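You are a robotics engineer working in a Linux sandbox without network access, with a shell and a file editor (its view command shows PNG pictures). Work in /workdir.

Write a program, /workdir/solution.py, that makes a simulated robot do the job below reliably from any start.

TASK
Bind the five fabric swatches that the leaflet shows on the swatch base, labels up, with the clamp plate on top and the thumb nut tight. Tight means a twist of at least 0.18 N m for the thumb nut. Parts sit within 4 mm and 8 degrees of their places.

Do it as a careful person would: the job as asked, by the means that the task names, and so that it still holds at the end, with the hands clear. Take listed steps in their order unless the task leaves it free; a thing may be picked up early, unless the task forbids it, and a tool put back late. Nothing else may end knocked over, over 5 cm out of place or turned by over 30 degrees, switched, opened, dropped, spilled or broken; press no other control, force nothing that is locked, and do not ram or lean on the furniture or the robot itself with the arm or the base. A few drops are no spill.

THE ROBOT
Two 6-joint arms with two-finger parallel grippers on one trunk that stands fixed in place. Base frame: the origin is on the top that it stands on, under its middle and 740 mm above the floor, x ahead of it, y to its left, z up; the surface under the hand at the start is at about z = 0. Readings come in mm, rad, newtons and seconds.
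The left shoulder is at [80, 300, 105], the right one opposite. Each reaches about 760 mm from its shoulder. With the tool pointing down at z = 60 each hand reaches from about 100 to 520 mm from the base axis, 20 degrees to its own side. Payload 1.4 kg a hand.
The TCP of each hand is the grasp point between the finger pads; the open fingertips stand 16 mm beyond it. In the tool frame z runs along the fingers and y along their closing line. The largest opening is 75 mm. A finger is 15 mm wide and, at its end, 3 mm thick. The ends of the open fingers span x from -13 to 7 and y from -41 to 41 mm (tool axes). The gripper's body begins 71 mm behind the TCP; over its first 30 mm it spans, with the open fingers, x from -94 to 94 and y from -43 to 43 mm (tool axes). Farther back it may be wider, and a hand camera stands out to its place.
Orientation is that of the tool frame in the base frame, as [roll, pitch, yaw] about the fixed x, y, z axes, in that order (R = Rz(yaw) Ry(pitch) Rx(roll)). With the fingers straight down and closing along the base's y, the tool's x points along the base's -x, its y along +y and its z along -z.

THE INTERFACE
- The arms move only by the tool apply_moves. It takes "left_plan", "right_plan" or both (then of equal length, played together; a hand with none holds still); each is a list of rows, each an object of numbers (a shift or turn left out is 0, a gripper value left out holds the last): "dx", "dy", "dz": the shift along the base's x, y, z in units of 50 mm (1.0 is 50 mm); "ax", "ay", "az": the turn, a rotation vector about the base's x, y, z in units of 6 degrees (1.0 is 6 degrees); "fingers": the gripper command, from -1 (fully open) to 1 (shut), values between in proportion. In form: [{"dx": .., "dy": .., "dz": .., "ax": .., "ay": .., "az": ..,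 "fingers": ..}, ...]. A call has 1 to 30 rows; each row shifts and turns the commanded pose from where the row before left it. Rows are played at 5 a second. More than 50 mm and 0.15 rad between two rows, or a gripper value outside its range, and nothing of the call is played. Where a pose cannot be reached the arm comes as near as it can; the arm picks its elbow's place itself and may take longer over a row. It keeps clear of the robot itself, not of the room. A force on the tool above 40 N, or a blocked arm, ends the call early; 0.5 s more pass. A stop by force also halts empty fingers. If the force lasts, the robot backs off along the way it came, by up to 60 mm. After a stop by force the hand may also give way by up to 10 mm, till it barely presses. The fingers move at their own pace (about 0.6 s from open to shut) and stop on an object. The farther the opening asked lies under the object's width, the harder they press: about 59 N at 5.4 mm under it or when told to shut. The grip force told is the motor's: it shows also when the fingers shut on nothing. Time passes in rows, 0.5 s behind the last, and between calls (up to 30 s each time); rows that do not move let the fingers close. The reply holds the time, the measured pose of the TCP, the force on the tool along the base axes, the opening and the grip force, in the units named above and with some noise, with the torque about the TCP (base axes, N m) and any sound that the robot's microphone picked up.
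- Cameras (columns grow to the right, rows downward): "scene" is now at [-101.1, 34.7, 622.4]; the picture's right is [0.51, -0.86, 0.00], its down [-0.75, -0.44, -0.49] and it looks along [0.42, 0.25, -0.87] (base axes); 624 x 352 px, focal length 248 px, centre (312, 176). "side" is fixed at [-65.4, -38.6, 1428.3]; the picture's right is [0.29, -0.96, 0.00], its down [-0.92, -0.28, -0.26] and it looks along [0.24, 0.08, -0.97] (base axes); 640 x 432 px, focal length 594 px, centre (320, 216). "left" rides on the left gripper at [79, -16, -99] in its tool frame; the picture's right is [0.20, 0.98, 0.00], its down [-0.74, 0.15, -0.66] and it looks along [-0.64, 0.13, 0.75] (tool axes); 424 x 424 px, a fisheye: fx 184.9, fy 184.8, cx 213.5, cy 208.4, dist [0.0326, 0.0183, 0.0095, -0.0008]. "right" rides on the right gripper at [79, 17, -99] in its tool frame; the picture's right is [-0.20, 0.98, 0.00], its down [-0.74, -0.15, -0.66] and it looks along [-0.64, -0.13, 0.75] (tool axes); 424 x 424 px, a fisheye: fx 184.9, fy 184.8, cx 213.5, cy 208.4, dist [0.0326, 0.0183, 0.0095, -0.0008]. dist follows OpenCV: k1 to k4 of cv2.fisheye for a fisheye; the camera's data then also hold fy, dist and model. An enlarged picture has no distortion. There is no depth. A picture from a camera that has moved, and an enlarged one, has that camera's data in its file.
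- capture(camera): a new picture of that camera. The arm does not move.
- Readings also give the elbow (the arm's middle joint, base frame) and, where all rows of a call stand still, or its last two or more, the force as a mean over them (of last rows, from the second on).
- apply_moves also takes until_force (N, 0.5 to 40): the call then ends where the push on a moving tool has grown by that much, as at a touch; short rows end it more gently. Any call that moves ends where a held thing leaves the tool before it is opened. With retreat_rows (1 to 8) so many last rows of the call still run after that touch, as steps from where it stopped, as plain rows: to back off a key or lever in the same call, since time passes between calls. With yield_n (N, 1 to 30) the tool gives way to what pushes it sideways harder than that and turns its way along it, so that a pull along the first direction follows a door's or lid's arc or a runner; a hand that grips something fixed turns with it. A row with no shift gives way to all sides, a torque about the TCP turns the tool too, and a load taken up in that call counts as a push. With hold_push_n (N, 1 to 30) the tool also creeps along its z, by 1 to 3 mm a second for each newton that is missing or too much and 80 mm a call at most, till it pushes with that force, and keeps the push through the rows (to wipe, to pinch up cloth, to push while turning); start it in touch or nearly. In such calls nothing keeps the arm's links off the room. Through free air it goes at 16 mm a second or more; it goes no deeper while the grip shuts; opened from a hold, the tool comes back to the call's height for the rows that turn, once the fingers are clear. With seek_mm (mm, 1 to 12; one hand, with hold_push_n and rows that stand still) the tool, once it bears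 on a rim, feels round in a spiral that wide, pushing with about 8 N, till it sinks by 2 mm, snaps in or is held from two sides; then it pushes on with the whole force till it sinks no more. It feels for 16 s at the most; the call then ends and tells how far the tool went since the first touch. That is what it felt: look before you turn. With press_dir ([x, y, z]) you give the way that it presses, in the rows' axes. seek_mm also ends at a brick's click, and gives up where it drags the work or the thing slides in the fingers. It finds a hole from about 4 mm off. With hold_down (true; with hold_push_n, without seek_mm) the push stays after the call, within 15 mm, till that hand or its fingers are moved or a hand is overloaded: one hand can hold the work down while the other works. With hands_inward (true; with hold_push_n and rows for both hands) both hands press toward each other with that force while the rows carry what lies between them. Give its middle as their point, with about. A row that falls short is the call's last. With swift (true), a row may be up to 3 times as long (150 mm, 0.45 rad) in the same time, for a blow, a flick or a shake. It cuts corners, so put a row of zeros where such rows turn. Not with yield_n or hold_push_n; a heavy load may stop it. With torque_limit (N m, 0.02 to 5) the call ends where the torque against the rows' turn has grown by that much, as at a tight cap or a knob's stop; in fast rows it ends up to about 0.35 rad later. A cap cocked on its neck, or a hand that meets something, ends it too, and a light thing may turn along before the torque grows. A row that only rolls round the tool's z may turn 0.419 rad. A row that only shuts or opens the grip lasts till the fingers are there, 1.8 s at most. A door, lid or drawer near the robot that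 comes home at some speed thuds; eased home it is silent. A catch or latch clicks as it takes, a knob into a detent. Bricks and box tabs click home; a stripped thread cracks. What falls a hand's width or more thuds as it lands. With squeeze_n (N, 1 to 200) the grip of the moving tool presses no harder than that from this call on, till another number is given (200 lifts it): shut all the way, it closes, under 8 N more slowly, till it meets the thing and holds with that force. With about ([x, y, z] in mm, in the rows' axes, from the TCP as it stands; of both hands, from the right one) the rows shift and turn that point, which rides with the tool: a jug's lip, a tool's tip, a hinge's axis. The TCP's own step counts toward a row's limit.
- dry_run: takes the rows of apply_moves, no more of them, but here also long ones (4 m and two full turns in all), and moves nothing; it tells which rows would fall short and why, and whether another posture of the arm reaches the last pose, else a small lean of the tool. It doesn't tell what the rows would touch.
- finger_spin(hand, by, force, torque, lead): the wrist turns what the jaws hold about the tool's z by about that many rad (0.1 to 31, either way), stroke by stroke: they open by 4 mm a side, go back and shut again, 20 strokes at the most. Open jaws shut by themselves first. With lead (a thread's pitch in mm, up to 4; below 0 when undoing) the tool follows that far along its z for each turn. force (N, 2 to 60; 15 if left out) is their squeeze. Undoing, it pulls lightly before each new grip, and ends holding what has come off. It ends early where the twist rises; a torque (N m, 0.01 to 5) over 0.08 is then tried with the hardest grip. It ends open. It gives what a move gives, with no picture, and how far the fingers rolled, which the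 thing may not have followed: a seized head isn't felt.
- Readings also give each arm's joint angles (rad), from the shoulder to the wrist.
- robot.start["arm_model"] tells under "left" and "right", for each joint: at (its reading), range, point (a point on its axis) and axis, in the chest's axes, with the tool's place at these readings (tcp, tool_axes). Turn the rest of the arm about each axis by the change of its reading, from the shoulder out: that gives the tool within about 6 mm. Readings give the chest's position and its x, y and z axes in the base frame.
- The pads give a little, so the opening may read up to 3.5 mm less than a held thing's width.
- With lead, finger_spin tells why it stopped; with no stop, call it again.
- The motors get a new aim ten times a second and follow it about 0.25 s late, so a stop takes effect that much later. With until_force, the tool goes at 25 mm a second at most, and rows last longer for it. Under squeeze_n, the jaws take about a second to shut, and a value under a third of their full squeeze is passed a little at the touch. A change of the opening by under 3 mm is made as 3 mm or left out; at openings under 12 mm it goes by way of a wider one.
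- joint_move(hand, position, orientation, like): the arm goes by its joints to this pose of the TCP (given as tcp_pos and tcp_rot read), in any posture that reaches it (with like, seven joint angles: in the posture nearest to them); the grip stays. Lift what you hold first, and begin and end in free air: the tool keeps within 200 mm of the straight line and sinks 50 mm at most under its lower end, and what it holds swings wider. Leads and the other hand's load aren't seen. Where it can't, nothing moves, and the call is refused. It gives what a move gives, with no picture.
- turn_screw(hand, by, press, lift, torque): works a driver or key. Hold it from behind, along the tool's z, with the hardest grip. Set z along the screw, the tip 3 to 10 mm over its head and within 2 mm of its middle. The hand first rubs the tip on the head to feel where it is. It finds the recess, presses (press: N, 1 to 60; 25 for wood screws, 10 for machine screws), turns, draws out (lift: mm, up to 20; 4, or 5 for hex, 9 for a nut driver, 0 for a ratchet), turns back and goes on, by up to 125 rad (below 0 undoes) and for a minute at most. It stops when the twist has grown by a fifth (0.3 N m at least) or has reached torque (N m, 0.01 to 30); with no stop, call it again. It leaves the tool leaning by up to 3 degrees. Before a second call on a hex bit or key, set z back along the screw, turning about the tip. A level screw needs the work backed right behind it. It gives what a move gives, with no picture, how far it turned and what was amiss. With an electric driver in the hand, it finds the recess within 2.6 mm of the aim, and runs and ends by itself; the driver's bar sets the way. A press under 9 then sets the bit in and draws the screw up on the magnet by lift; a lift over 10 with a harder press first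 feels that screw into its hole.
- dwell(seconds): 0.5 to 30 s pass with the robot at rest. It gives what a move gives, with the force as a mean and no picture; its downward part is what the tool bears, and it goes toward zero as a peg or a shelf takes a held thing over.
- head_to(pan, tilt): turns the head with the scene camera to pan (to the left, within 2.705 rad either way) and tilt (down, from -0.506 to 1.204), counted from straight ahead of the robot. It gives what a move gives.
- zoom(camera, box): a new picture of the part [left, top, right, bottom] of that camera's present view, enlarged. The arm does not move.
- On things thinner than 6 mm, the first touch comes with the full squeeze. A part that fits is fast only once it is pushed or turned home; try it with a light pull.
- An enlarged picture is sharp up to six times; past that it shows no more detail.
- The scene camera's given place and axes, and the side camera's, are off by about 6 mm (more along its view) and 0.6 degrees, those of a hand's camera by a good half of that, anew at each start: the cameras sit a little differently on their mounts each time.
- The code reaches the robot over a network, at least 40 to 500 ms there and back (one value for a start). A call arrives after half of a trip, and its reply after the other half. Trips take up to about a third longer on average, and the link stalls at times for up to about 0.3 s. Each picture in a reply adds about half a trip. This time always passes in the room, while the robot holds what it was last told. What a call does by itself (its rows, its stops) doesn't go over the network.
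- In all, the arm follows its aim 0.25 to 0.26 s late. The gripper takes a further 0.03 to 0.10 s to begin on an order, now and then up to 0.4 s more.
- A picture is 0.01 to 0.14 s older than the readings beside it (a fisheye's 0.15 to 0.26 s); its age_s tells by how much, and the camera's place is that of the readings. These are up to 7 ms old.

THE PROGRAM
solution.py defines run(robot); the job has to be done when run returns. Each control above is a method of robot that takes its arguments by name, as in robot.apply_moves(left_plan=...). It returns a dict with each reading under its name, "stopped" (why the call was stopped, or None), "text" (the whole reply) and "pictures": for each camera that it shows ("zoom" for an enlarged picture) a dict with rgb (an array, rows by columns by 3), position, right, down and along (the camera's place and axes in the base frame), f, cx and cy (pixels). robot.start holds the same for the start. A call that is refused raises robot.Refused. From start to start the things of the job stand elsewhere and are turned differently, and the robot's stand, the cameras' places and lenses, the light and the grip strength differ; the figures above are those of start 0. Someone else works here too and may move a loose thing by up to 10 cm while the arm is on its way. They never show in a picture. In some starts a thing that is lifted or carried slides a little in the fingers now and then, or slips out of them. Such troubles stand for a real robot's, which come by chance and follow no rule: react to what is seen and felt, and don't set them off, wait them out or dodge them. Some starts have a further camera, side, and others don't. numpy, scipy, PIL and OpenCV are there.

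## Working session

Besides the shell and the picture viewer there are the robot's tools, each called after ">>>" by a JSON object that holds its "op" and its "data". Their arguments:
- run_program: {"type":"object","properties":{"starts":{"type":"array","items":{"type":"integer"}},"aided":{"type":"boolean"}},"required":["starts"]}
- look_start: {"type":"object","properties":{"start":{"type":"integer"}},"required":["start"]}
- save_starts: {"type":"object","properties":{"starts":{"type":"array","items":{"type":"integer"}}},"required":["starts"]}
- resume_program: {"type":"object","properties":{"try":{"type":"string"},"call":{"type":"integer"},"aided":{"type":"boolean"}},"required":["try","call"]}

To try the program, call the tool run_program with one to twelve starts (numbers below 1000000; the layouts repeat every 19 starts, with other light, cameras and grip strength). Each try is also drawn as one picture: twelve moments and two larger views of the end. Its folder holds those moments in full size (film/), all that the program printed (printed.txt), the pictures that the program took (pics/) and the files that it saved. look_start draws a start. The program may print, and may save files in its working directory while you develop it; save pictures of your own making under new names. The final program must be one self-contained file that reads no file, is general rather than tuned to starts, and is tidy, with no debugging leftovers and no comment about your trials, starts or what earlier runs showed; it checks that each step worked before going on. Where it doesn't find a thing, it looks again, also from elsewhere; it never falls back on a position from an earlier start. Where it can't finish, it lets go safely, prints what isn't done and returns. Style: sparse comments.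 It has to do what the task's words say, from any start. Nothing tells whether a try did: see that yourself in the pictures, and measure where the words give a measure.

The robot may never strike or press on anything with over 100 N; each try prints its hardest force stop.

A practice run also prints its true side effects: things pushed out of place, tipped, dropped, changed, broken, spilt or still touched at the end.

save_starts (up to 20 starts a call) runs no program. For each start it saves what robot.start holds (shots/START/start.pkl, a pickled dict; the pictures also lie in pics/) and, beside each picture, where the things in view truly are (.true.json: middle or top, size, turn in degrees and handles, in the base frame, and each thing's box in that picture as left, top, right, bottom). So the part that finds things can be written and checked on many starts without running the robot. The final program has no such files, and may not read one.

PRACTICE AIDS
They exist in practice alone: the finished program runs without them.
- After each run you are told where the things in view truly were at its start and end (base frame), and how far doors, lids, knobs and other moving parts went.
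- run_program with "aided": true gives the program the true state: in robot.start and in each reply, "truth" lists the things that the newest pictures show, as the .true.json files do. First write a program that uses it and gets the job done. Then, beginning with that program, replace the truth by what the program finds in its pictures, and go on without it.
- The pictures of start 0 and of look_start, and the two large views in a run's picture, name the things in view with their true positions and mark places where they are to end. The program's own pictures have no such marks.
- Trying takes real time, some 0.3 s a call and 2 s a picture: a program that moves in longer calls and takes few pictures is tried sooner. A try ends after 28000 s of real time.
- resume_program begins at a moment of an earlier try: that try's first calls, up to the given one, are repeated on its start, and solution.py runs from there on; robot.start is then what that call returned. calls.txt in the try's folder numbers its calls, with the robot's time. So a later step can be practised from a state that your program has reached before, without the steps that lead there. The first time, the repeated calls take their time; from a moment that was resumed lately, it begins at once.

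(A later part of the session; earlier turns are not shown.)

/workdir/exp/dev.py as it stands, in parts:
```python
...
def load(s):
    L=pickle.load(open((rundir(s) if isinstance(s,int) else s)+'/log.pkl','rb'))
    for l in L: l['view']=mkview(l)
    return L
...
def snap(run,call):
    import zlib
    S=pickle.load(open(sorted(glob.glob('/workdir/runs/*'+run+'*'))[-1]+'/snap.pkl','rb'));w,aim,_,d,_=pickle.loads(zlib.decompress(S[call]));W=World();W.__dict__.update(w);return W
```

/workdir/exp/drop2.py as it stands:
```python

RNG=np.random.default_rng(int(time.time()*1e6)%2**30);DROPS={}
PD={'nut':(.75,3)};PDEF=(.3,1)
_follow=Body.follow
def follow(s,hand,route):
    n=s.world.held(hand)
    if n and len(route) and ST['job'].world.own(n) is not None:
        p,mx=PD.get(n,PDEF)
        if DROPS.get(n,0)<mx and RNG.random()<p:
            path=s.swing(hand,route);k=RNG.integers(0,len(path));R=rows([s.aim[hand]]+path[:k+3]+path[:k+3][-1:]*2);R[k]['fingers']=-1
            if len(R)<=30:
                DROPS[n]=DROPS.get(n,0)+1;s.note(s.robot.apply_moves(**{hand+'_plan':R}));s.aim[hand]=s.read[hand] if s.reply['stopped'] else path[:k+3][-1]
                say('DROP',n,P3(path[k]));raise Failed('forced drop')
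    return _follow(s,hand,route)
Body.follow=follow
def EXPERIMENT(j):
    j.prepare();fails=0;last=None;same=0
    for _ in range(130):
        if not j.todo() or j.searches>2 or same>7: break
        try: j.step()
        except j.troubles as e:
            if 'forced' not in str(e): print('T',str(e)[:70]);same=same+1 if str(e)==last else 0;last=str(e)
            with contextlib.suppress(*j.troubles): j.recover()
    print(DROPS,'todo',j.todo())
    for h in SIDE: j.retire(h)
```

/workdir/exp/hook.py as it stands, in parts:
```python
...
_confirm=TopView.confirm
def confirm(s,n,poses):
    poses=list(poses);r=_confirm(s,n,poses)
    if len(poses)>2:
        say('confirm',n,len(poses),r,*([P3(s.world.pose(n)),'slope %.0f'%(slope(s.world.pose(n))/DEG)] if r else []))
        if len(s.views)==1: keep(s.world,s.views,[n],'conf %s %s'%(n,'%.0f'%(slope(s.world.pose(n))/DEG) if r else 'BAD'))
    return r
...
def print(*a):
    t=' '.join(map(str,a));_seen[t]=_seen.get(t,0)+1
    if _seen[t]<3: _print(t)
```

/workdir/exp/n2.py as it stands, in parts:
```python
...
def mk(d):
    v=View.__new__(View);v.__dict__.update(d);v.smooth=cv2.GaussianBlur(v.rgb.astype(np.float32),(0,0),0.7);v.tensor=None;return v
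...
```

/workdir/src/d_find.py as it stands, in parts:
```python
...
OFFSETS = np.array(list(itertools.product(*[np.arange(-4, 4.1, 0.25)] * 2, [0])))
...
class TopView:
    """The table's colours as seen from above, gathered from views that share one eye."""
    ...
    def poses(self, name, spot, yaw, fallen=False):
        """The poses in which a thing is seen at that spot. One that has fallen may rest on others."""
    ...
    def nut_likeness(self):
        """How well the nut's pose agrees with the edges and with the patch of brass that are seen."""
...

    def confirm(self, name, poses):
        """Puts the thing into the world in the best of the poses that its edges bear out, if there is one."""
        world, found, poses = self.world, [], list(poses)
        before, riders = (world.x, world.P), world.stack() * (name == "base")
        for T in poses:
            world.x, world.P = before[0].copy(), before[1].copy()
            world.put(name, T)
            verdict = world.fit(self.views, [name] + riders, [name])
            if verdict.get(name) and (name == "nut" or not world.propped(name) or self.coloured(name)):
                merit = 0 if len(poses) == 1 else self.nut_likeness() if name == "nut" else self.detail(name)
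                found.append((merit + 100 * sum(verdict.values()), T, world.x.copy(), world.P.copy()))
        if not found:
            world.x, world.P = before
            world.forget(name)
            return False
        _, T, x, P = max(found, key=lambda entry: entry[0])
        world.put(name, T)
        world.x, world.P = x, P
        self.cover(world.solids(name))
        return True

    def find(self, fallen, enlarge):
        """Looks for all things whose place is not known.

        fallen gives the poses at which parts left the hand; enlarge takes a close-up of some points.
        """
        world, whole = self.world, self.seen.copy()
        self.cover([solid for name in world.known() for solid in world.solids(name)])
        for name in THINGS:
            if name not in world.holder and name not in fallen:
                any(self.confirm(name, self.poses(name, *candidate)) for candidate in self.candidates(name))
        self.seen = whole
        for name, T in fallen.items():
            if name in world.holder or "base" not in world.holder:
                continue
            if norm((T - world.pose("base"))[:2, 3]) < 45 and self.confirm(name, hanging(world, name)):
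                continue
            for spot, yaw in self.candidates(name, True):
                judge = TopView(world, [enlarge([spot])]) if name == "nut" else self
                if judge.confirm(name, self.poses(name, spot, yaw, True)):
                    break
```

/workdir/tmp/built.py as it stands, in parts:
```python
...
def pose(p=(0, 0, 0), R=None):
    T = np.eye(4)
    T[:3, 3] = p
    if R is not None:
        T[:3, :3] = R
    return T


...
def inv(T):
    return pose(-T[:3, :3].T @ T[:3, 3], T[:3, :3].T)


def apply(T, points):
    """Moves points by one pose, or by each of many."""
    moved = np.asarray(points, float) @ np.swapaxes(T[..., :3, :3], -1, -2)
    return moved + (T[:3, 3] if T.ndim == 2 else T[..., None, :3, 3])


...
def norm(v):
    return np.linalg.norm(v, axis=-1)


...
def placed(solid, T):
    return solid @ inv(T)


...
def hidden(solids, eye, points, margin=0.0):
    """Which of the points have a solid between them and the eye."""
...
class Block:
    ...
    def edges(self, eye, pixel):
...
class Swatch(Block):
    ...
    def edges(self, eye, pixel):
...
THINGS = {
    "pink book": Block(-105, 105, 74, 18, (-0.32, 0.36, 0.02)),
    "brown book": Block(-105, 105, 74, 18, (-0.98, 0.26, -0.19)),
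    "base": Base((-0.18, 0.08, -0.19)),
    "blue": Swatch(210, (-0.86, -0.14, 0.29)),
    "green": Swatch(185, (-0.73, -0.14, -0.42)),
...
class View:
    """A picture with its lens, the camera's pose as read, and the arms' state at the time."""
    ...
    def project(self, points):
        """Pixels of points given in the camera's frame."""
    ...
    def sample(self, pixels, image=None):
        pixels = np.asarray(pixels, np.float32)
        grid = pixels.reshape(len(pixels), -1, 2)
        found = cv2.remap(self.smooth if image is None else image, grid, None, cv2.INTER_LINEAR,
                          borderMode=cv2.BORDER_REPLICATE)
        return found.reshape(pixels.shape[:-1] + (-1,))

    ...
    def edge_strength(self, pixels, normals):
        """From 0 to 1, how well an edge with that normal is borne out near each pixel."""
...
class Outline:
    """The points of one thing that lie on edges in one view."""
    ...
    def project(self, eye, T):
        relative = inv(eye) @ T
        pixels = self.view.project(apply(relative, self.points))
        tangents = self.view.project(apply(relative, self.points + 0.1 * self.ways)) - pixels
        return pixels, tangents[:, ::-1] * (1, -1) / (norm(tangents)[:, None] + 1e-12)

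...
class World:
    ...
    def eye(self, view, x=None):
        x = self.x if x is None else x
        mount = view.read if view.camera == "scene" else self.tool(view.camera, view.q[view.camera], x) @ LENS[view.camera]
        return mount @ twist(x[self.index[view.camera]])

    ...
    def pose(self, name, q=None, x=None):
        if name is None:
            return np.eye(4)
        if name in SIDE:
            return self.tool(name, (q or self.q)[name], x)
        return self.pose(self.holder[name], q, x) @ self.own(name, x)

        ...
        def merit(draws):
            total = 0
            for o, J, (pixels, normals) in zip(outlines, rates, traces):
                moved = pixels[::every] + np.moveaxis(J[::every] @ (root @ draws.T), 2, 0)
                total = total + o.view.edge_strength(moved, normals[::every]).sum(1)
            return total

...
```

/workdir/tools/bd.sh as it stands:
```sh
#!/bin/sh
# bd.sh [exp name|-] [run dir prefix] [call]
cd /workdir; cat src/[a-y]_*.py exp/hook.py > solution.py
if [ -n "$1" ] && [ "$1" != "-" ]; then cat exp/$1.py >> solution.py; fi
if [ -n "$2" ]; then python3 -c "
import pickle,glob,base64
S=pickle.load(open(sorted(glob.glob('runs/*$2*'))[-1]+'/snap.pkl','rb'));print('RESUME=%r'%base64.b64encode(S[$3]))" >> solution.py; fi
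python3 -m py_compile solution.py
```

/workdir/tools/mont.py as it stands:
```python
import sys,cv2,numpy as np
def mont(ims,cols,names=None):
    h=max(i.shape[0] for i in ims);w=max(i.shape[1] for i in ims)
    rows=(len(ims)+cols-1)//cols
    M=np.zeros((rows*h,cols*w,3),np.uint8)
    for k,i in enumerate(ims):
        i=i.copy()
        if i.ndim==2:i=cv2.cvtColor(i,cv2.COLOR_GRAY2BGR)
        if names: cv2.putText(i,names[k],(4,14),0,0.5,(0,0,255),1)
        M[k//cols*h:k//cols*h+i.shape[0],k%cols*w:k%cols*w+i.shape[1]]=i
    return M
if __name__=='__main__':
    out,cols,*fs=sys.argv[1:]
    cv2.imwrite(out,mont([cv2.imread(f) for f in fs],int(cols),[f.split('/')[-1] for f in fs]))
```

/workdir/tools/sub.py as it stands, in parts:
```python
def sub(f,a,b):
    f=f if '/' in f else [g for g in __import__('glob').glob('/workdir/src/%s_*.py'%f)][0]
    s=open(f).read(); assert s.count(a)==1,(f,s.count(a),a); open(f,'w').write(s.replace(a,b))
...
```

```bash
cd /workdir; cut -c1-190 runs/043_start67/events.txt | grep -v "^ *[0-9]* *[0-9.]* *dry" | head -120
```

```text
 507  534.2 == step
 507  534.2 take nut right (-3.0,-5.2,18.3|-120.0)
 508  537.3   route left 3 [[377.0, 137.0, 117.0], [266.0, 484.0, 162.0], [103.0, 527.0, 163.0]]
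 511  549.0   study right pur nut | lost brown book
 513  550.9   inspect ['nut'] True
 518  555.2  round [-0.92  0.22 -0.12] F [-2.2, 0.0, 1.9] trim [ 1.71  2.51 -2.38]
 519  556.7  fingers 0 -> 24.8 54.0
 520  558.9 put_down nut right (303.4,-16.8,0.0|37.0)
 520  558.9  route right 4 [[563.0, -272.0, 65.0], [537.0, -265.0, 65.0], [484.0, -210.0, 105.0], [304.0, -21.0, 63.0]]
 521  563.0  DROP nut (443.5,-139.1,97.4|-106.2)
 521  563.0  FAIL forced drop
 521  563.0 recover
 522  564.1  lose nut
 522  564.1 == step
 522  564.1 search
 525  566.5   confirm nut 26 True (478.0,-157.7,0.0|0.0) slope 0
 525  566.5  study right bas pur bro cre nut | lost brown book
 525  566.5 == step
 525  566.5 take nut right (-3.2,-1.2,18.9|-160.0)
 529  575.6   confirm nut 27 True (477.5,-158.0,-0.0|0.0) slope 0
 531  580.3   inspect ['nut'] True
 536  584.7  round [-0.34 -0.59 -0.17] F [0.2, -0.1, 3.5] trim [ 2.69 -3.29 -2.63]
 537  586.1  fingers 0 -> 24.8 54.3
 538  588.3 put_down nut right (318.2,7.5,0.0|110.5)
 539  590.0  DROP nut (461.3,-137.5,68.8|-148.7)
 539  590.0  FAIL forced drop
 539  590.0 recover
 540  591.2  lose nut
 541  592.5 == step
 541  592.5 search
 544  595.1   confirm nut 26 True (472.0,-180.7,15.5|0.0) slope 180
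 544  595.1  study right bas pur bro cre pla nut | lost brown book propped nut (472.0,-180.7,15.5|0.0) slope 180
 544  595.1 == step
 544  595.1 take nut right (-4.2,-4.4,-4.5|46.3)
 548  603.6   confirm nut 27 True (471.8,-181.4,17.9|0.2) slope 177
 550  608.3   inspect ['nut'] True
 555  613.0  round [ 0.63 -0.6  -0.61] F [-1.0, 0.1, 2.5] trim [ 0.6  -0.18 -3.58]
 556  614.3  fingers 0 -> 24.1 53.9
 557  616.5 put_down nut right (465.9,-215.3,15.7|-100.9)
 559  622.1  study right pB pur nut | lost brown book
 565  628.9  lose nut
 566  631.2 == step
 566  631.2 search
 569  633.8   confirm nut 26 True (438.5,-213.3,12.9|5.3) slope 90
 569  633.8  study right pB nut | lost brown book propped nut (438.5,-213.3,12.9|5.3) slope 90
 569  633.8 == step
 569  633.8 take nut right (-8.4,0.0,1.7|-0.1)
 573  639.5   confirm nut 53 True (451.7,-216.1,-0.0|5.5) slope 0
 573  639.5   FAIL the nut part has been moved
 573  639.5 recover
 574  646.9 == step
 574  646.9 take nut right (0.0,0.0,18.0|-80.0)
 578  655.5   confirm nut 27 True (451.3,-216.6,-0.0|5.2) slope 0
 580  660.3   inspect ['nut'] True
 585  664.5  round [ 0.8  -0.24 -0.65] F [-0.5, -1.6, 2.9] trim [ 1.22  2.27 -2.74]
 586  665.9  fingers 0 -> 24.8 53.7
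 587  668.0 put_down nut right (278.0,-22.7,0.0|-59.4)
 589  671.2  study right bas blu pur nut | lost brown book
 596  680.2 == step
 596  680.2 take nut left (0.0,0.0,18.0|80.0)
 598  690.1   route left 3 [[100.0, 526.0, 163.0], [374.0, 163.0, 130.0], [278.0, -22.0, 73.0]]
 601  701.7   study left bas blu gre ora pur bro cre nut | lost brown book
 603  703.7   inspect ['nut'] True
 608  708.0  round [-0.36 -0.28 -0.7 ] F [-1.2, -0.2, 2.3] trim [ 0.99 -0.7  -2.39]
 609  709.4  fingers 0 -> 24.4 54.3
 610  711.6 sight nut left
 610  711.6  route left 4 [[278.0, -24.0, 63.0], [289.0, 95.0, 114.0], [313.0, 107.0, 122.0], [373.0, 147.0, 120.0]]
 611  718.9  DROP nut (312.7,98.4,121.2|-168.6)
 611  718.9  FAIL forced drop
 611  718.9 recover
 612  720.0  lose nut
 612  720.0 == step
 612  720.0 search
 613  721.6   SOUND heard: thud, thud
 614  721.6  study left bas blu pur cre pla | lost brown book nut
 624  728.4   confirm nut 52 False
 625  728.4   confirm nut 52 False
 626  728.4   confirm nut 52 True (501.9,-765.7,11.1|-105.6) slope 90
 626  728.4  study scene gre bas blu gre ora pur bro cre pla pB nut | lost brown book propped nut (501.9,-765.7,11.1|-105.6) slope 90
 626  728.4 == step
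 626  728.4 push nut
 626  728.4  lose nut
 626  728.4  FAIL no hand can take the nut part or push it free
 626  728.4 recover
 627  742.2 == step
 627  742.2 search
 636  743.3   confirm nut 52 False
 637  743.3   confirm nut 52 True (704.8,-758.9,16.9|103.5) slope 90
 637  743.3  study scene gre bas blu gre ora pur bro cre pla pB nut | lost brown book propped nut (704.8,-758.9,16.9|103.5) slope 90
 637  743.3 == step
 637  743.3 push nut
 637  743.3  lose nut
 637  743.3  FAIL no hand can take the nut part or push it free
 637  743.3 recover
 638  753.3 == step
 638  753.3 search
 647  754.3   confirm nut 52 False
 648  754.3   confirm nut 52 True (702.4,-757.6,21.1|119.2) slope 90
 648  754.3  study scene gre bas blu gre ora pur bro cre pla pB nut | lost brown book propped nut (702.4,-757.6,21.1|119.2) slope 90
 648  754.3 == step
 648  754.3 push nut
 648  754.3  lose nut
 648  754.3  FAIL no hand can take the nut part or push it free
 648  754.3 recover
 649  764.0 == step
 649  764.0 search
 658  765.1   confirm nut 52 True (478.2,-766.6,10.8|-99.4) slope 90
 658  765.1  study scene gre bas blu gre ora pur bro cre pla pB nut | lost brown book propped nut (478.2,-766.6,10.8|-99.4) slope 90
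 658  765.1 == step
 658  765.1 push nut
 658  765.1  lose nut
 658  765.1  FAIL no hand can take the nut part or push it free
 658  765.1 recover
 659  771.3 == step
 659  771.3 search
 668  772.3   confirm nut 52 False
 669  772.3   confirm nut 52 False
 670  772.3   confirm nut 52 False
 670  772.3  study scene gre bas blu gre ora pur bro cre pla pB | lost brown book nut
 673  787.2   confirm nut 52 True (357.9,-758.2,16.4|-95.5) slope 90
```

View /workdir/runs/043_start67/film.png

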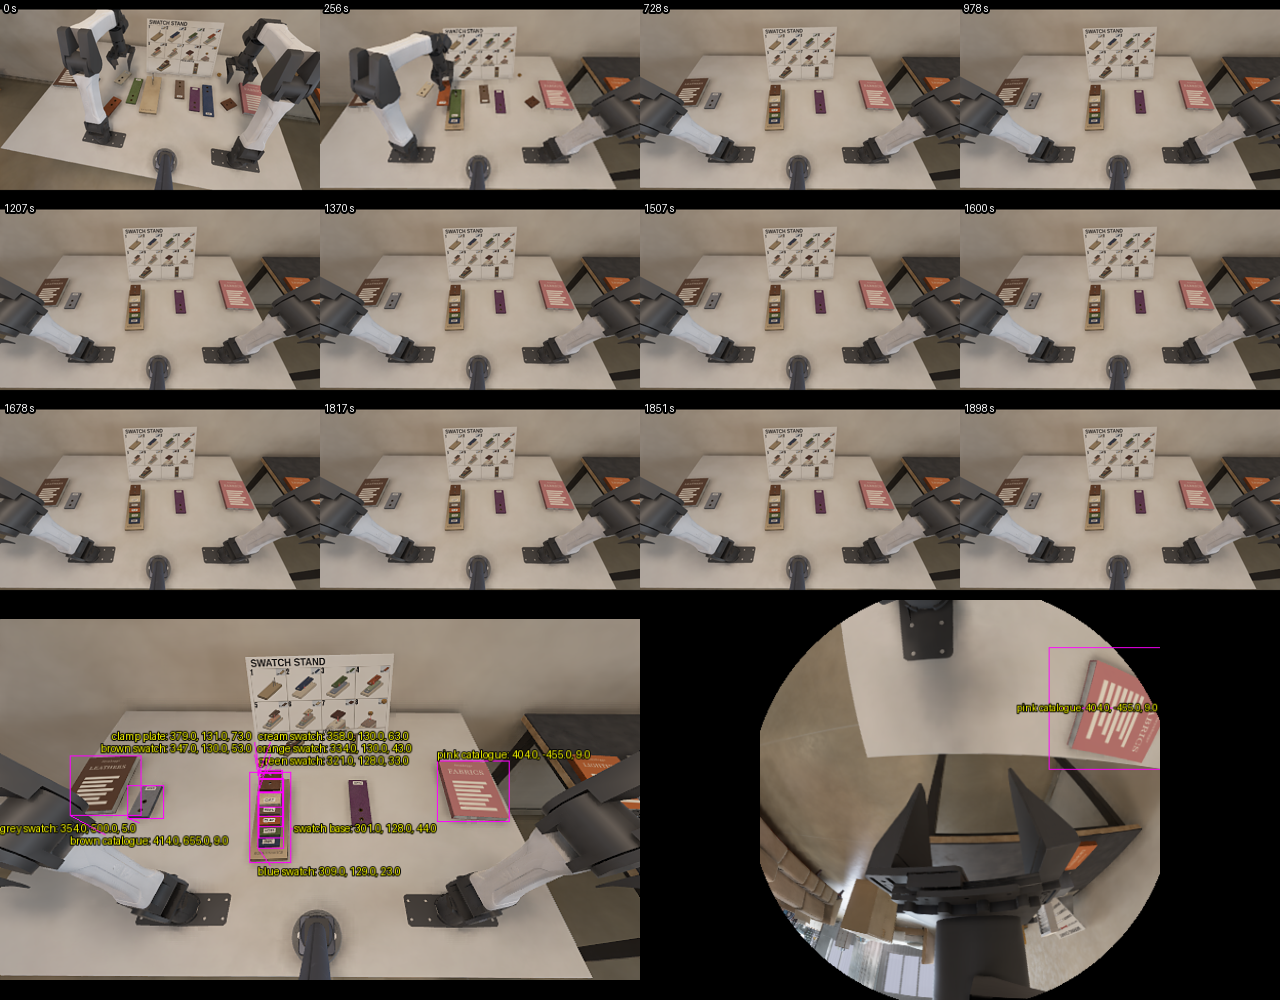

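```bash
cd /workdir; cut -c1-150 runs/043_start67/events.txt | grep -E "confirm nut .* True|take|FAIL" | sed -n 18,200p | awk '{$2="";print}' | grep -v "no hand can" | head -70; cat tools/ml.py
```

```text
626  confirm nut 52 True (501.9,-765.7,11.1|-105.6) slope 90
637  confirm nut 52 True (704.8,-758.9,16.9|103.5) slope 90
648  confirm nut 52 True (702.4,-757.6,21.1|119.2) slope 90
658  confirm nut 52 True (478.2,-766.6,10.8|-99.4) slope 90
673  confirm nut 52 True (357.9,-758.2,16.4|-95.5) slope 90
673  take nut right (-8.3,0.0,16.4|-0.0)
677  FAIL the nut part is not where it was
697  confirm nut 26 True (413.3,-758.4,18.1|-141.6) slope 90
714  confirm nut 52 True (701.2,-760.5,19.9|-89.2) slope 90
725  confirm nut 52 True (703.0,-754.0,17.7|129.4) slope 90
736  confirm nut 52 True (689.8,-769.1,0.0|0.0) slope 0
747  confirm nut 52 True (683.5,-773.1,10.1|-114.1) slope 90
757  confirm nut 52 True (470.6,-758.5,16.6|-95.1) slope 90
772  confirm nut 52 True (210.5,-754.3,14.2|-153.1) slope 90
773  take nut right (-9.6,0.0,14.9|180.0)
777  FAIL the nut part is not where it was
791  confirm nut 52 True (703.0,-756.9,20.9|126.2) slope 90
802  confirm nut 52 True (707.8,-765.2,16.0|-91.1) slope 90
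813  confirm nut 52 True (697.0,-758.3,17.3|86.7) slope 90
823  confirm nut 52 True (700.3,-756.9,21.3|119.7) slope 90
834  confirm nut 52 True (697.1,-759.7,20.7|85.0) slope 90
845  confirm nut 52 True (696.7,-759.9,20.5|88.9) slope 90
860  confirm nut 52 True (237.0,-747.1,17.0|50.8) slope 90
861  take nut right (-9.5,0.0,15.0|180.0)
865  FAIL the nut part is not where it was
884  confirm nut 26 True (298.6,-757.5,14.3|31.4) slope 89
889  confirm nut 26 True (316.5,-769.0,0.0|0.0) slope 0
891  take nut right (-3.0,5.2,18.3|120.0)
895  FAIL the nut part is not where it was
918  confirm nut 26 True (337.6,-766.0,0.0|0.0) slope 0
918  take nut right (-3.0,5.2,18.3|120.0)
922  FAIL the nut part is not where it was
935  confirm nut 52 True (693.2,-758.9,17.4|-90.3) slope 90
945  confirm nut 52 True (703.2,-765.1,13.2|109.2) slope 90
955  confirm nut 52 True (703.1,-765.3,13.2|-74.2) slope 90
970  confirm nut 52 True (240.7,-745.1,11.7|-11.3) slope 90
970  take nut right (-8.3,-0.0,16.3|0.0)
974  FAIL the nut part is not where it was
987  confirm nut 52 True (702.7,-765.4,13.1|106.4) slope 90
997  confirm nut 52 True (702.7,-765.5,13.3|-66.7) slope 90
1007  confirm nut 52 True (694.5,-761.1,20.5|84.2) slope 90
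1022  confirm nut 52 True (238.4,-751.5,12.5|-90.3) slope 90
1023  take nut right (-8.3,0.0,16.3|-0.0)
1027  FAIL the nut part is not where it was
1047  confirm nut 26 True (314.3,-749.9,18.8|-133.9) slope 90
1063  confirm nut 52 True (697.7,-766.3,13.3|88.7) slope 90
1078  confirm nut 52 True (238.2,-744.7,17.8|60.7) slope 90
1078  take nut right (-8.3,0.0,16.4|-0.0)
1082  FAIL the nut part is not where it was
1096  confirm nut 52 True (692.9,-760.6,21.0|80.9) slope 90
1107  confirm nut 52 True (700.8,-765.1,13.9|103.5) slope 90
1118  confirm nut 52 True (691.8,-760.7,16.9|93.0) slope 90
1134  confirm nut 52 True (305.5,-754.4,12.6|-65.8) slope 90
1134  take nut right (-8.3,0.0,16.3|-0.0)
1138  FAIL the nut part is not where it was
1153  confirm nut 52 True (691.5,-760.9,16.9|-95.2) slope 90
1163  confirm nut 52 True (474.0,-758.4,9.8|2.2) slope 90
1174  confirm nut 52 True (691.7,-761.0,17.4|-91.2) slope 90
1191  confirm nut 52 True (260.1,-751.9,14.1|110.3) slope 90
1192  take nut right (-8.3,-0.0,16.4|0.0)
1196  FAIL the nut part is not where it was
1210  confirm nut 52 True (694.7,-759.4,21.0|123.4) slope 90
1220  confirm nut 52 True (473.6,-759.2,10.0|-1.1) slope 90
1231  confirm nut 52 True (691.1,-761.1,16.7|84.8) slope 90
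1242  confirm nut 52 True (691.1,-761.1,17.0|-98.9) slope 90
1253  confirm nut 52 True (694.3,-759.9,21.1|123.0) slope 90
1268  confirm nut 52 True (242.1,-745.5,17.1|61.7) slope 90
1268  take nut right (-8.3,0.0,16.4|-0.0)
1272  FAIL the nut part is not where it was
1286  confirm nut 52 True (690.1,-761.5,16.5|87.9) slope 90
import sys,pickle,cv2,glob
sys.path.insert(0,'/workdir/tools')
from mont import mont
d=sorted(glob.glob('/workdir/runs/*'+sys.argv[1]+'*'))[-1];L=pickle.load(open(d+'/log.pkl','rb'))
idx=list(range(len(L)))
if len(sys.argv)>2: idx=eval(sys.argv[2],{'I':idx,'T':lambda *t:[i for i in idx if any(x in L[i][0] for x in t)],'C':lambda a,b:[i for i in idx if a<=int(L[i][0].split()[0])<=b]})
print(d,len(L),len(idx));idx=idx[:16]
cv2.imwrite('/workdir/tmp/a.png',mont([cv2.imdecode(L[i][3],1) for i in idx],min(4,len(idx)),[L[i][0] for i in idx]))
```

```bash
cd /workdir; ls -t exp | head -12; ls runs/043_start67 runs/043_start67/pics | head -20; cat exp/dev.py; f=$(grep -l nut_likeness exp/*.py | head -3); echo $f; ls -t exp/n*.py | head -3
```

```text
hook.py
drop2.py
p2.py
n3.py
n1.py
n2.py
drop1.py
m1.py
drag1.py
t17.py
d5.py
n4.py
runs/043_start67:
calls.txt
events.txt
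film
film.png
log.pkl
pics
printed.txt
raw.pkl
snap.pkl
solution.py

runs/043_start67/pics:
1000_scene.json
1000_scene.png
1001_zoom.json
1001_zoom.png
1002_zoom.json
1002_zoom.png
1003_zoom.json
import sys,pickle,glob,time,os
sys.path[:0]=['/workdir/tools']
from mont import mont
_src=''.join(open(f).read() for f in sorted(glob.glob('/workdir/src/[a-y]_*.py')))
open('/workdir/tmp/built.py','w').write(_src)
exec(compile(_src,'/workdir/tmp/built.py','exec'))
np.set_printoptions(precision=2,suppress=True,linewidth=170)
NAMES={'swatch base':'base','clamp plate':'plate','thumb nut':'nut','pink catalogue':'pink book','brown catalogue':'brown book'}
def short(n): return NAMES.get(n,'far' if 'catalogue' in n else n.split()[0])
def truth_pose(t):
    th=THINGS[short(t['name'])];T=flat(t['centre'][0],t['centre'][1],math.radians(t['yaw']-90))
    return T@pose(-th.middle*(1,1,0))
def rundir(s): return glob.glob(f'/workdir/runs/00[78]_start{s}')[0]
def mkview(l):
    r=l['read'];return View(l['cam'],l['pic'],{h:np.delete(np.array(r[h+'_joint angles']),2) for h in SIDE},{h:r[h+'_width'] for h in SIDE})
def load(s):
    L=pickle.load(open((rundir(s) if isinstance(s,int) else s)+'/log.pkl','rb'))
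    for l in L: l['view']=mkview(l)
    return L
def draw(W,view,names=None,k=1.5,solids=False):
    im=cv2.resize(view.rgb[:,:,::-1],None,fx=k,fy=k,interpolation=cv2.INTER_CUBIC);eye=W.eye(view)
    if solids:
        u,v=np.meshgrid(np.arange(0,im.shape[1],2),np.arange(0,im.shape[0],2));d=(np.dstack([u,v]).reshape(-1,2)/k-view.centre)/view.focal
        if view.fisheye is None: D=np.c_[d,np.ones(len(d))]
        else:
            r=norm(d)+1e-9;t=r.copy()
            for _ in range(8): t=r/np.polyval([*view.fisheye[::-1],1],t*t)
            D=np.c_[d/r[:,None]*np.sin(t)[:,None],np.cos(t)]
        m=hidden(W.robot_solids(view)+FOOT_PLATES,eye[:3,3],apply(eye,D*2000)).reshape(u.shape).astype(np.uint8)
        cs,_=cv2.findContours(m,cv2.RETR_LIST,cv2.CHAIN_APPROX_NONE);cv2.drawContours(im,[c*2 for c in cs],-1,(255,255,0),1)
    os_=W.outlines(view,names or list(W.holder),W.x)
    for o,(px,n) in zip(os_,W.traces(os_,W.x)):
        e=view.edge_offsets(px,n,o.signs,2.5)
        for p,ee in zip(px,e): cv2.circle(im,tuple(((p+.5)*k-.5).round().astype(int)),1,(0,255,0) if abs(ee)<1.6 else (0,0,255),-1)
    return im
def snap(run,call):
    import zlib
    S=pickle.load(open(sorted(glob.glob('/workdir/runs/*'+run+'*'))[-1]+'/snap.pkl','rb'));w,aim,_,d,_=pickle.loads(zlib.decompress(S[call]));W=World();W.__dict__.update(w);return W

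exp/n3.py
exp/n1.py
exp/n2.py
```

```bash
cd /workdir; cat exp/n3.py; echo ----; cat exp/n2.py; cat runs/043_start67/pics/1001_zoom.json | head -c 600; sed -n 615,640p runs/043_start67/calls.txt | cut -c1-150; python3 tools/ml.py 043_start67 'T("conf")[:16]'; python3 -c "
import cv2;a=cv2.imread('tmp/a.png');cv2.imwrite('tmp/a.png',cv2.resize(a,None,fx=1000/a.shape[1],fy=1000/a.shape[1],interpolation=cv2.INTER_AREA))"
```

```text
from n2 import *
R=pickle.load(open('../tmp/nutfits.pkl','rb'));ims=[]
SOL=[prism(0,0,12.2,4,14),prism(0,0,7.8,0,4)]
def m1(z,C):
    o=Outline(z,'nut',THINGS['nut'].edges(inv(C)[:3,3],.3));px,n=o.project(np.eye(4),C);return (z.edge_strength(px,n)-.15).sum()
def m3(z,C):
    c=apply(C,(0,0,8));pts=1.3*(c+np.array(list(itertools.product(*[np.arange(-20,20.1,.8)]*2,[0]))))
    rgb=np.log(z.sample(z.project(pts))+8);return np.corrcoef(hidden([placed(s,C) for s in SOL],np.zeros(3),pts),rgb[:,0]-rgb[:,2])[0,1]
for i,lab,t,z,res in R:
    z=mk(z);out=[]
    for m in (lambda z,C:100*m3(z,C),lambda z,C:m1(z,C)+40*m3(z,C),lambda z,C:m1(z,C)+80*m3(z,C)):
        sc=[]
        for k,C,T in res:
            a=math.degrees(math.atan2(T[1,2],T[0,2]));sc.append((m(z,C),'up' if k==0 else 'inv' if k==1 else 'rim',a,C))
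        sc.sort(key=lambda s:-s[0]);b=sc[0];o=next((s for s in sc if s[1]!=b[1] or b[1]=='rim' and abs(wrap((s[2]-b[2])*DEG))>.6),(-99,'-'))
        out.append('%s %-3s %5.0f by %5.1f over %-3s'%('  ' if b[1]==lab else 'XX',b[1],b[2]*(b[1]=='rim'),b[0]-o[0],o[1]))
    print('%2d %3s'%(i,lab),'%.2f'%m3(z,b[3]),' | '.join(out))
----
from dev import *
import zlib
def mk(d):
    v=View.__new__(View);v.__dict__.update(d);v.smooth=cv2.GaussianBlur(v.rgb.astype(np.float32),(0,0),0.7);v.tensor=None;return v
def data():
  for f in sorted(glob.glob('../runs/04[01]_start*/drops.pkl')):
    for t,(v,z),w in pickle.load(open(f,'rb')):
      W=World();W.__dict__.update(pickle.loads(zlib.decompress(w)));yield t,W,mk(v),mk(z)
if __name__=='__main__':
  ims=[]
  for i,(t,W,v,z) in enumerate(data()):
    p=z.project(apply(inv(W.eye(z)),t['centre']));im=cv2.getRectSubPix(z.rgb[:,:,::-1].copy(),(150,150),tuple(map(float,p)));cv2.putText(im,str(i),(2,14),0,.5,(0,0,255));ims.append(im)
    tv=TopView(W,[v]);c=list(tv.candidates('nut',True));cell=np.argwhere(norm(GRID[...,:2]-t['centre'][:2])<7);print(i,t['centre'],len(c),np.median(tv.colours[tuple(cell.T)],0))
  ims+=[ims[0]*0]*(-len(ims)%9)
  cv2.imwrite('../tmp/a.png',np.vstack([np.hstack(ims[i:i+9]) for i in range(0,len(ims),9)]))
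{"position": [-83.8, -0.1, 630.7], "right": [-0.0012, -1.0, 0.0], "down": [-0.8125, 0.001, -0.583], "along": [0.583, -0.0007, -0.8125], "f": 770.4, "cx": 945.1, "cy": 232.0, "age_s": 0.048}615 727.4 s apply_moves
616 728.4 s head_to
617 728.5 s capture
618 728.5 s zoom
619 728.6 s zoom
620 728.7 s zoom
621 728.8 s zoom
622 728.9 s zoom
623 729.0 s zoom
624 730.0 s zoom
625 733.7 s zoom
626 737.2 s zoom
627 742.2 s dwell
628 743.3 s head_to
629 743.3 s capture
630 743.4 s zoom
631 743.5 s zoom
632 743.6 s zoom
633 743.7 s zoom
634 743.8 s zoom
635 743.9 s zoom
636 744.9 s zoom
637 748.5 s zoom
638 753.3 s dwell
639 754.3 s head_to
640 754.4 s capture
/workdir/runs/043_start67 595 16
```

View /workdir/tmp/a.png

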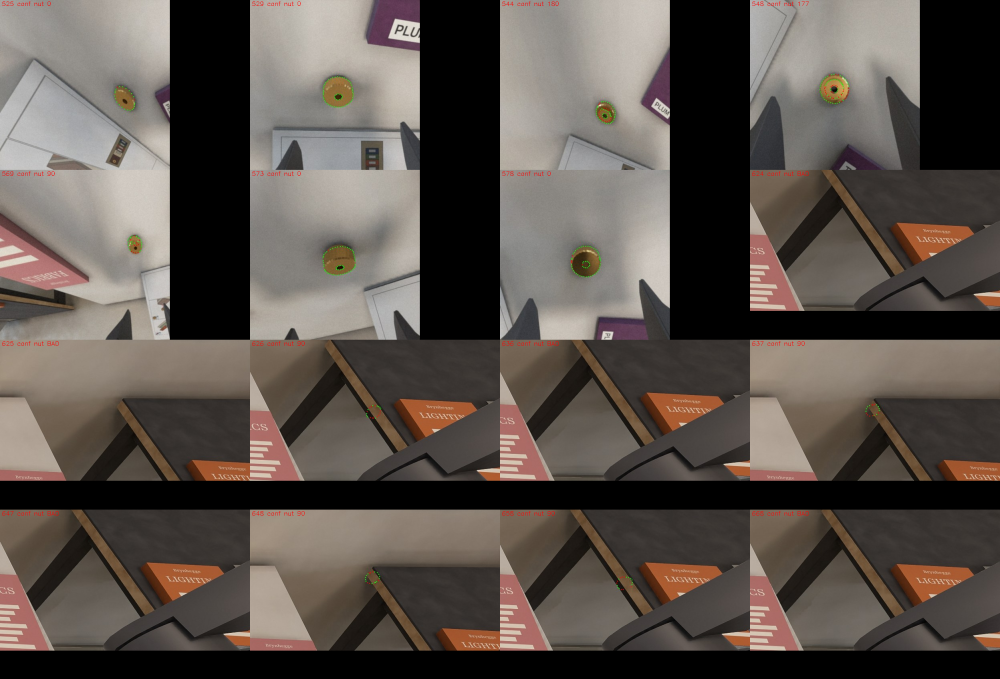

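```bash
cd /workdir/exp; export OMP_NUM_THREADS=1; python3 n3.py | awk '{print $3}' | sort -n | tr '\n' ' '; cat > n5.py <<'E'
from dev import *
import json
def pic(run,call):
    f=glob.glob(f'/workdir/runs/{run}/pics/{call}_zoom.png')[0];d=json.load(open(f[:-3]+'json'));d['rgb']=cv2.imread(f)[:,:,::-1].copy();return d
def m3(z,C):
    nut=THINGS['nut'];c=apply(C,nut.middle);pts=1.3*(c+5*OFFSETS)
    rgb=np.log(z.sample(z.project(pts))+8);return np.corrcoef(hidden([placed(s,C) for s in (nut.head,nut.hub)],np.zeros(3),pts),rgb[:,0]-rgb[:,2])[0,1]
for c in (626,637,648,658,725,736,747,757):
    W=snap('043_start67',c);z=View('scene',pic('043_start67',c),W.q,W.width)
    print(c,m3(z,inv(W.eye(z))@W.pose('nut')),TopView(W,[z]).nut_likeness())
E
python3 n5.py
```

```text
0.12 0.60 0.77 0.86 0.89 0.90 0.91 0.91 0.91 0.91 0.92 0.92 0.92 0.92 0.92 0.92 0.93 0.93 0.93 0.93 0.93 0.93 0.93 0.93 0.93 0.94 0.94 0.94 0.94 0.95 0.95 0.96 0.96 0.96 0.96 0.96 Traceback (most recent call last):
  File "/workdir/exp/n5.py", line 9, in <module>
    W=snap('043_start67',c);z=View('scene',pic('043_start67',c),W.q,W.width)
                                           ~~~^^^^^^^^^^^^^^^^^
  File "/workdir/exp/n5.py", line 4, in pic
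    f=glob.glob(f'/workdir/runs/{run}/pics/{call}_zoom.png')[0];d=json.load(open(f[:-3]+'json'));d['rgb']=cv2.imread(f)[:,:,::-1].copy();return d
      ~~~~~~~~~~~~~~~~~~~~~~~~~~~~~~~~~~~~~~~~~~~~~~~~~~~~~~^^^
IndexError: list index out of range
```

```bash
cd /workdir/exp; export OMP_NUM_THREADS=1; ls ../runs/043_start67/pics | sort -n | grep png | sed -n '1,30p' | tr '\n' ' '; python3 n3.py | awk '$3<0.8'
```

```text
554_zoom.png 558_right.png 560_zoom.png 572_right.png 573_zoom.png 576_right.png 577_zoom.png 579_zoom.png 592_right.png 593_zoom.png 596_right.png 597_zoom.png 599_zoom.png 608_right.png 618_right.png 619_zoom.png 622_right.png 623_zoom.png 627_right.png 628_zoom.png 631_zoom.png 640_right.png 653_left.png 655_zoom.png 666_left.png 669_scene.png 670_zoom.png 671_zoom.png 672_zoom.png 673_zoom.png 14 inv 0.12 XX rim  -178 by   6.6 over rim |    inv     0 by  23.7 over rim |    inv     0 by  21.6 over rim
20  up 0.60 XX rim   179 by   2.3 over rim |    up     -0 by   9.6 over rim |    up     -0 by   2.2 over rim
28  up 0.77 XX rim  -152 by   4.7 over up  |    up      0 by   6.1 over inv |    up      0 by   8.5 over inv
```

```bash
cd /workdir/exp; export OMP_NUM_THREADS=1; cat > n5.py <<'E'
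from n2 import *
import json
def pic(f): d=json.load(open(f[:-3]+'json'));d['rgb']=cv2.imread(f)[:,:,::-1].copy();return d
def m3(z,C):
    nut=THINGS['nut'];c=apply(C,nut.middle);pts=1.3*(c+5*OFFSETS)
    rgb=np.log(z.sample(z.project(pts))+8);return np.corrcoef(hidden([placed(s,C) for s in (nut.head,nut.hub)],np.zeros(3),pts),rgb[:,0]-rgb[:,2])[0,1]
def m1(z,C):
    o=Outline(z,'nut',THINGS['nut'].edges(inv(C)[:3,3],.3));px,n=o.project(np.eye(4),C);e=z.edge_strength(px,n);return (e-.15).sum(),e.mean()
F=sorted(glob.glob('../runs/043_start67/pics/*_zoom.png'),key=lambda f:int(f.split('/')[-1].split('_')[0]))
F=[f for f in F if 676<=int(f.split('/')[-1].split('_')[0])<860]
for c in (626,637,648,658,725,736,747,757):
    W=snap('043_start67',c);out=[]
    for f in F:
        d=json.load(open(f[:-3]+'json'))
        if d['position'][2]<500 or d['f']<1000: continue
        z=View('scene',pic(f),W.q,W.width);C=inv(W.eye(z))@W.pose('nut')
        if norm(z.project(apply(C,(0,0,7)))-z.size/2)<60: out.append('%.2f %.0f %.2f'%(m3(z,C),*m1(z,C)))
    print(c,out[:3])
R=pickle.load(open('../tmp/nutfits.pkl','rb'))
o=[]
for i,lab,t,z,res in R:
    z=mk(z);o.append(max((m1(z,C)[0]+55*m3(z,C),m3(z,C),*m1(z,C)) for k,C,T in res))
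print(np.array(sorted(o))[:10])
E
python3 n5.py
```

```text
626 []
637 []
648 []
658 []
725 []
736 []
747 []
757 []
[[50.64  0.14 43.11  0.55]
 [65.13  0.9  15.67  0.39]
 [66.56  0.94 15.02  0.38]
 [66.71  0.94 15.21  0.39]
 [66.74  0.61 33.22  0.69]
 [66.87  0.91 16.9   0.37]
 [67.75  0.92 17.19  0.37]
 [68.44  0.91 18.12  0.39]
 [70.09  0.92 19.38  0.33]
 [70.69  0.96 17.89  0.44]]
```

```bash
cd /workdir/exp; export OMP_NUM_THREADS=1; for n in 671 675 676 677 678 679; do cat ../runs/043_start67/pics/${n}_zoom.json; echo; done; sed -i "s/d\['f'\]<1000/d['f']<900/; s/-z.size\/2)<60/-z.size\/2)<200/" n5.py; python3 n5.py | head -8
```

```text
{"position": [-83.8, -0.1, 630.7], "right": [-0.0012, -1.0, 0.0], "down": [-0.8125, 0.001, -0.583], "along": [0.583, -0.0007, -0.8125], "f": 770.4, "cx": 945.1, "cy": -78.4, "age_s": 0.038}
{"position": [-83.8, -0.1, 630.7], "right": [-0.0012, -1.0, 0.0], "down": [-0.8125, 0.001, -0.583], "along": [0.583, -0.0007, -0.8125], "f": 748.6, "cx": -253.1, "cy": -71.2, "age_s": 0.053}
{"position": [-83.8, -0.1, 630.7], "right": [-0.0012, -1.0, 0.0], "down": [-0.8125, 0.001, -0.583], "along": [0.583, -0.0007, -0.8125], "f": 994.7, "cx": -587.6, "cy": 305.1, "age_s": 0.046}
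{"position": [-83.8, -0.1, 630.7], "right": [-0.0012, -1.0, 0.0], "down": [-0.8125, 0.001, -0.583], "along": [0.583, -0.0007, -0.8125], "f": 994.7, "cx": -474.1, "cy": 473.2, "age_s": 0.045}
{"position": [-83.8, -0.1, 630.7], "right": [-0.0012, -1.0, 0.0], "down": [-0.8125, 0.001, -0.583], "along": [0.583, -0.0007, -0.8125], "f": 994.7, "cx": -579.7, "cy": 320.7, "age_s": 0.028}

626 ['0.34 -2 0.12', '0.33 -2 0.12', '0.36 -1 0.13']
637 ['0.29 -2 0.12', '0.29 -2 0.12', '0.30 -2 0.12']
648 ['0.39 -2 0.12', '0.37 -2 0.11', '0.38 -2 0.11']
658 ['0.30 0 0.15', '0.30 0 0.15', '0.30 0 0.15']
725 ['0.24 -3 0.10', '0.25 -3 0.10', '0.25 -3 0.10']
736 ['0.40 -1 0.13', '0.40 -1 0.13', '0.41 -1 0.13']
747 ['0.39 -2 0.13', '0.40 -3 0.12', '0.40 -2 0.12']
757 ['0.31 0 0.16', '0.31 0 0.16', '0.31 0 0.15']cat: ../runs/043_start67/pics/679_zoom.json: No such file or directory
```

```bash
cd /workdir; cat tools/sub.py; python3 - <<'E'
import sys;sys.path.insert(0,'tools')
from sub import *
sub('d','''    def confirm(self, name, poses):
        """Puts the thing into the world in the best of the poses that its edges bear out, if there is one."""''','''    def confirm(self, name, poses, least=-math.inf):
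        """Puts the thing into the world in the best of the poses that its edges bear out, if that has the least merit."""''')
sub('d','''                found.append((merit + 100 * sum(verdict.values()), T, world.x.copy(), world.P.copy()))
''','''                if merit > least:
                    found.append((merit + 100 * sum(verdict.values()), T, world.x.copy(), world.P.copy()))
''')
sub('d','''                judge = TopView(world, [enlarge([spot])]) if name == "nut" else self
                if judge.confirm(name, self.poses(name, spot, yaw, True)):
''','''                judge, least = (TopView(world, [enlarge([spot])]), 34) if name == "nut" else (self, -math.inf)
                if judge.confirm(name, self.poses(name, spot, yaw, True), least):
''')
E
sed -i 's/def confirm(s,n,poses):/def confirm(s,n,poses,*a):/; s/r=_confirm(s,n,poses)$/r=_confirm(s,n,poses,*a)/' exp/hook.py
sed -i "s/PD={'nut':(.75,3)}/PD={'nut':(.6,2)}/" exp/drop2.py
tools/bd.sh drop2; cd exp; OMP_NUM_THREADS=1 timeout 500 python3 p1.py '[9,3]'
```

```text
def sub(f,a,b):
    f=f if '/' in f else [g for g in __import__('glob').glob('/workdir/src/%s_*.py'%f)][0]
    s=open(f).read(); assert s.count(a)==1,(f,s.count(a),a); open(f,'w').write(s.replace(a,b))
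def between(f,a,b,new):
    f=[g for g in __import__('glob').glob('/workdir/src/%s_*.py'%f)][0]
    s=open(f).read(); assert s.count(a)==1,(f,s.count(a),a); i=s.index(a); j=s.index(b,i+1) if b else len(s); open(f,'w').write(s[:i]+new+s[j:])
9 9 21s BASE:r(x15 y90 t0) -48 0 0 bl:r(x17 y180 t-12) ~ gr:r(x17 y180 t-12) ~ or:l(x15 y180 t0) >(268,27,168) ~ or:r(x17 y180 t-12) ~~ ~~ br:r(x17 y180 t-12) ~ cr:r(x19 y180 t-24) ~ ~ pl:r(x-11 y0 t-35) >(201,-364,-79) ~ pl:r(x12 y0 t-12) ~ nu:r(x0 y-120 t0) ~
3 8 21s BASE:l(x15 y90 t-24) -120 0 0 bl:r(x19 y180 t-24) gr:l(x17 y180 t-12) ~~ or:l(x17 y180 t-12) br:l(x19 y180 t-24) ~ ~~ cr:l(x17 y180 t-12) ~ pl:r(x19 y180 t-24) ~ ~ nu:r(x0 y-100 t18) >(268,-35,63) ~ nu:l(x0 y140 t0) ~~
```

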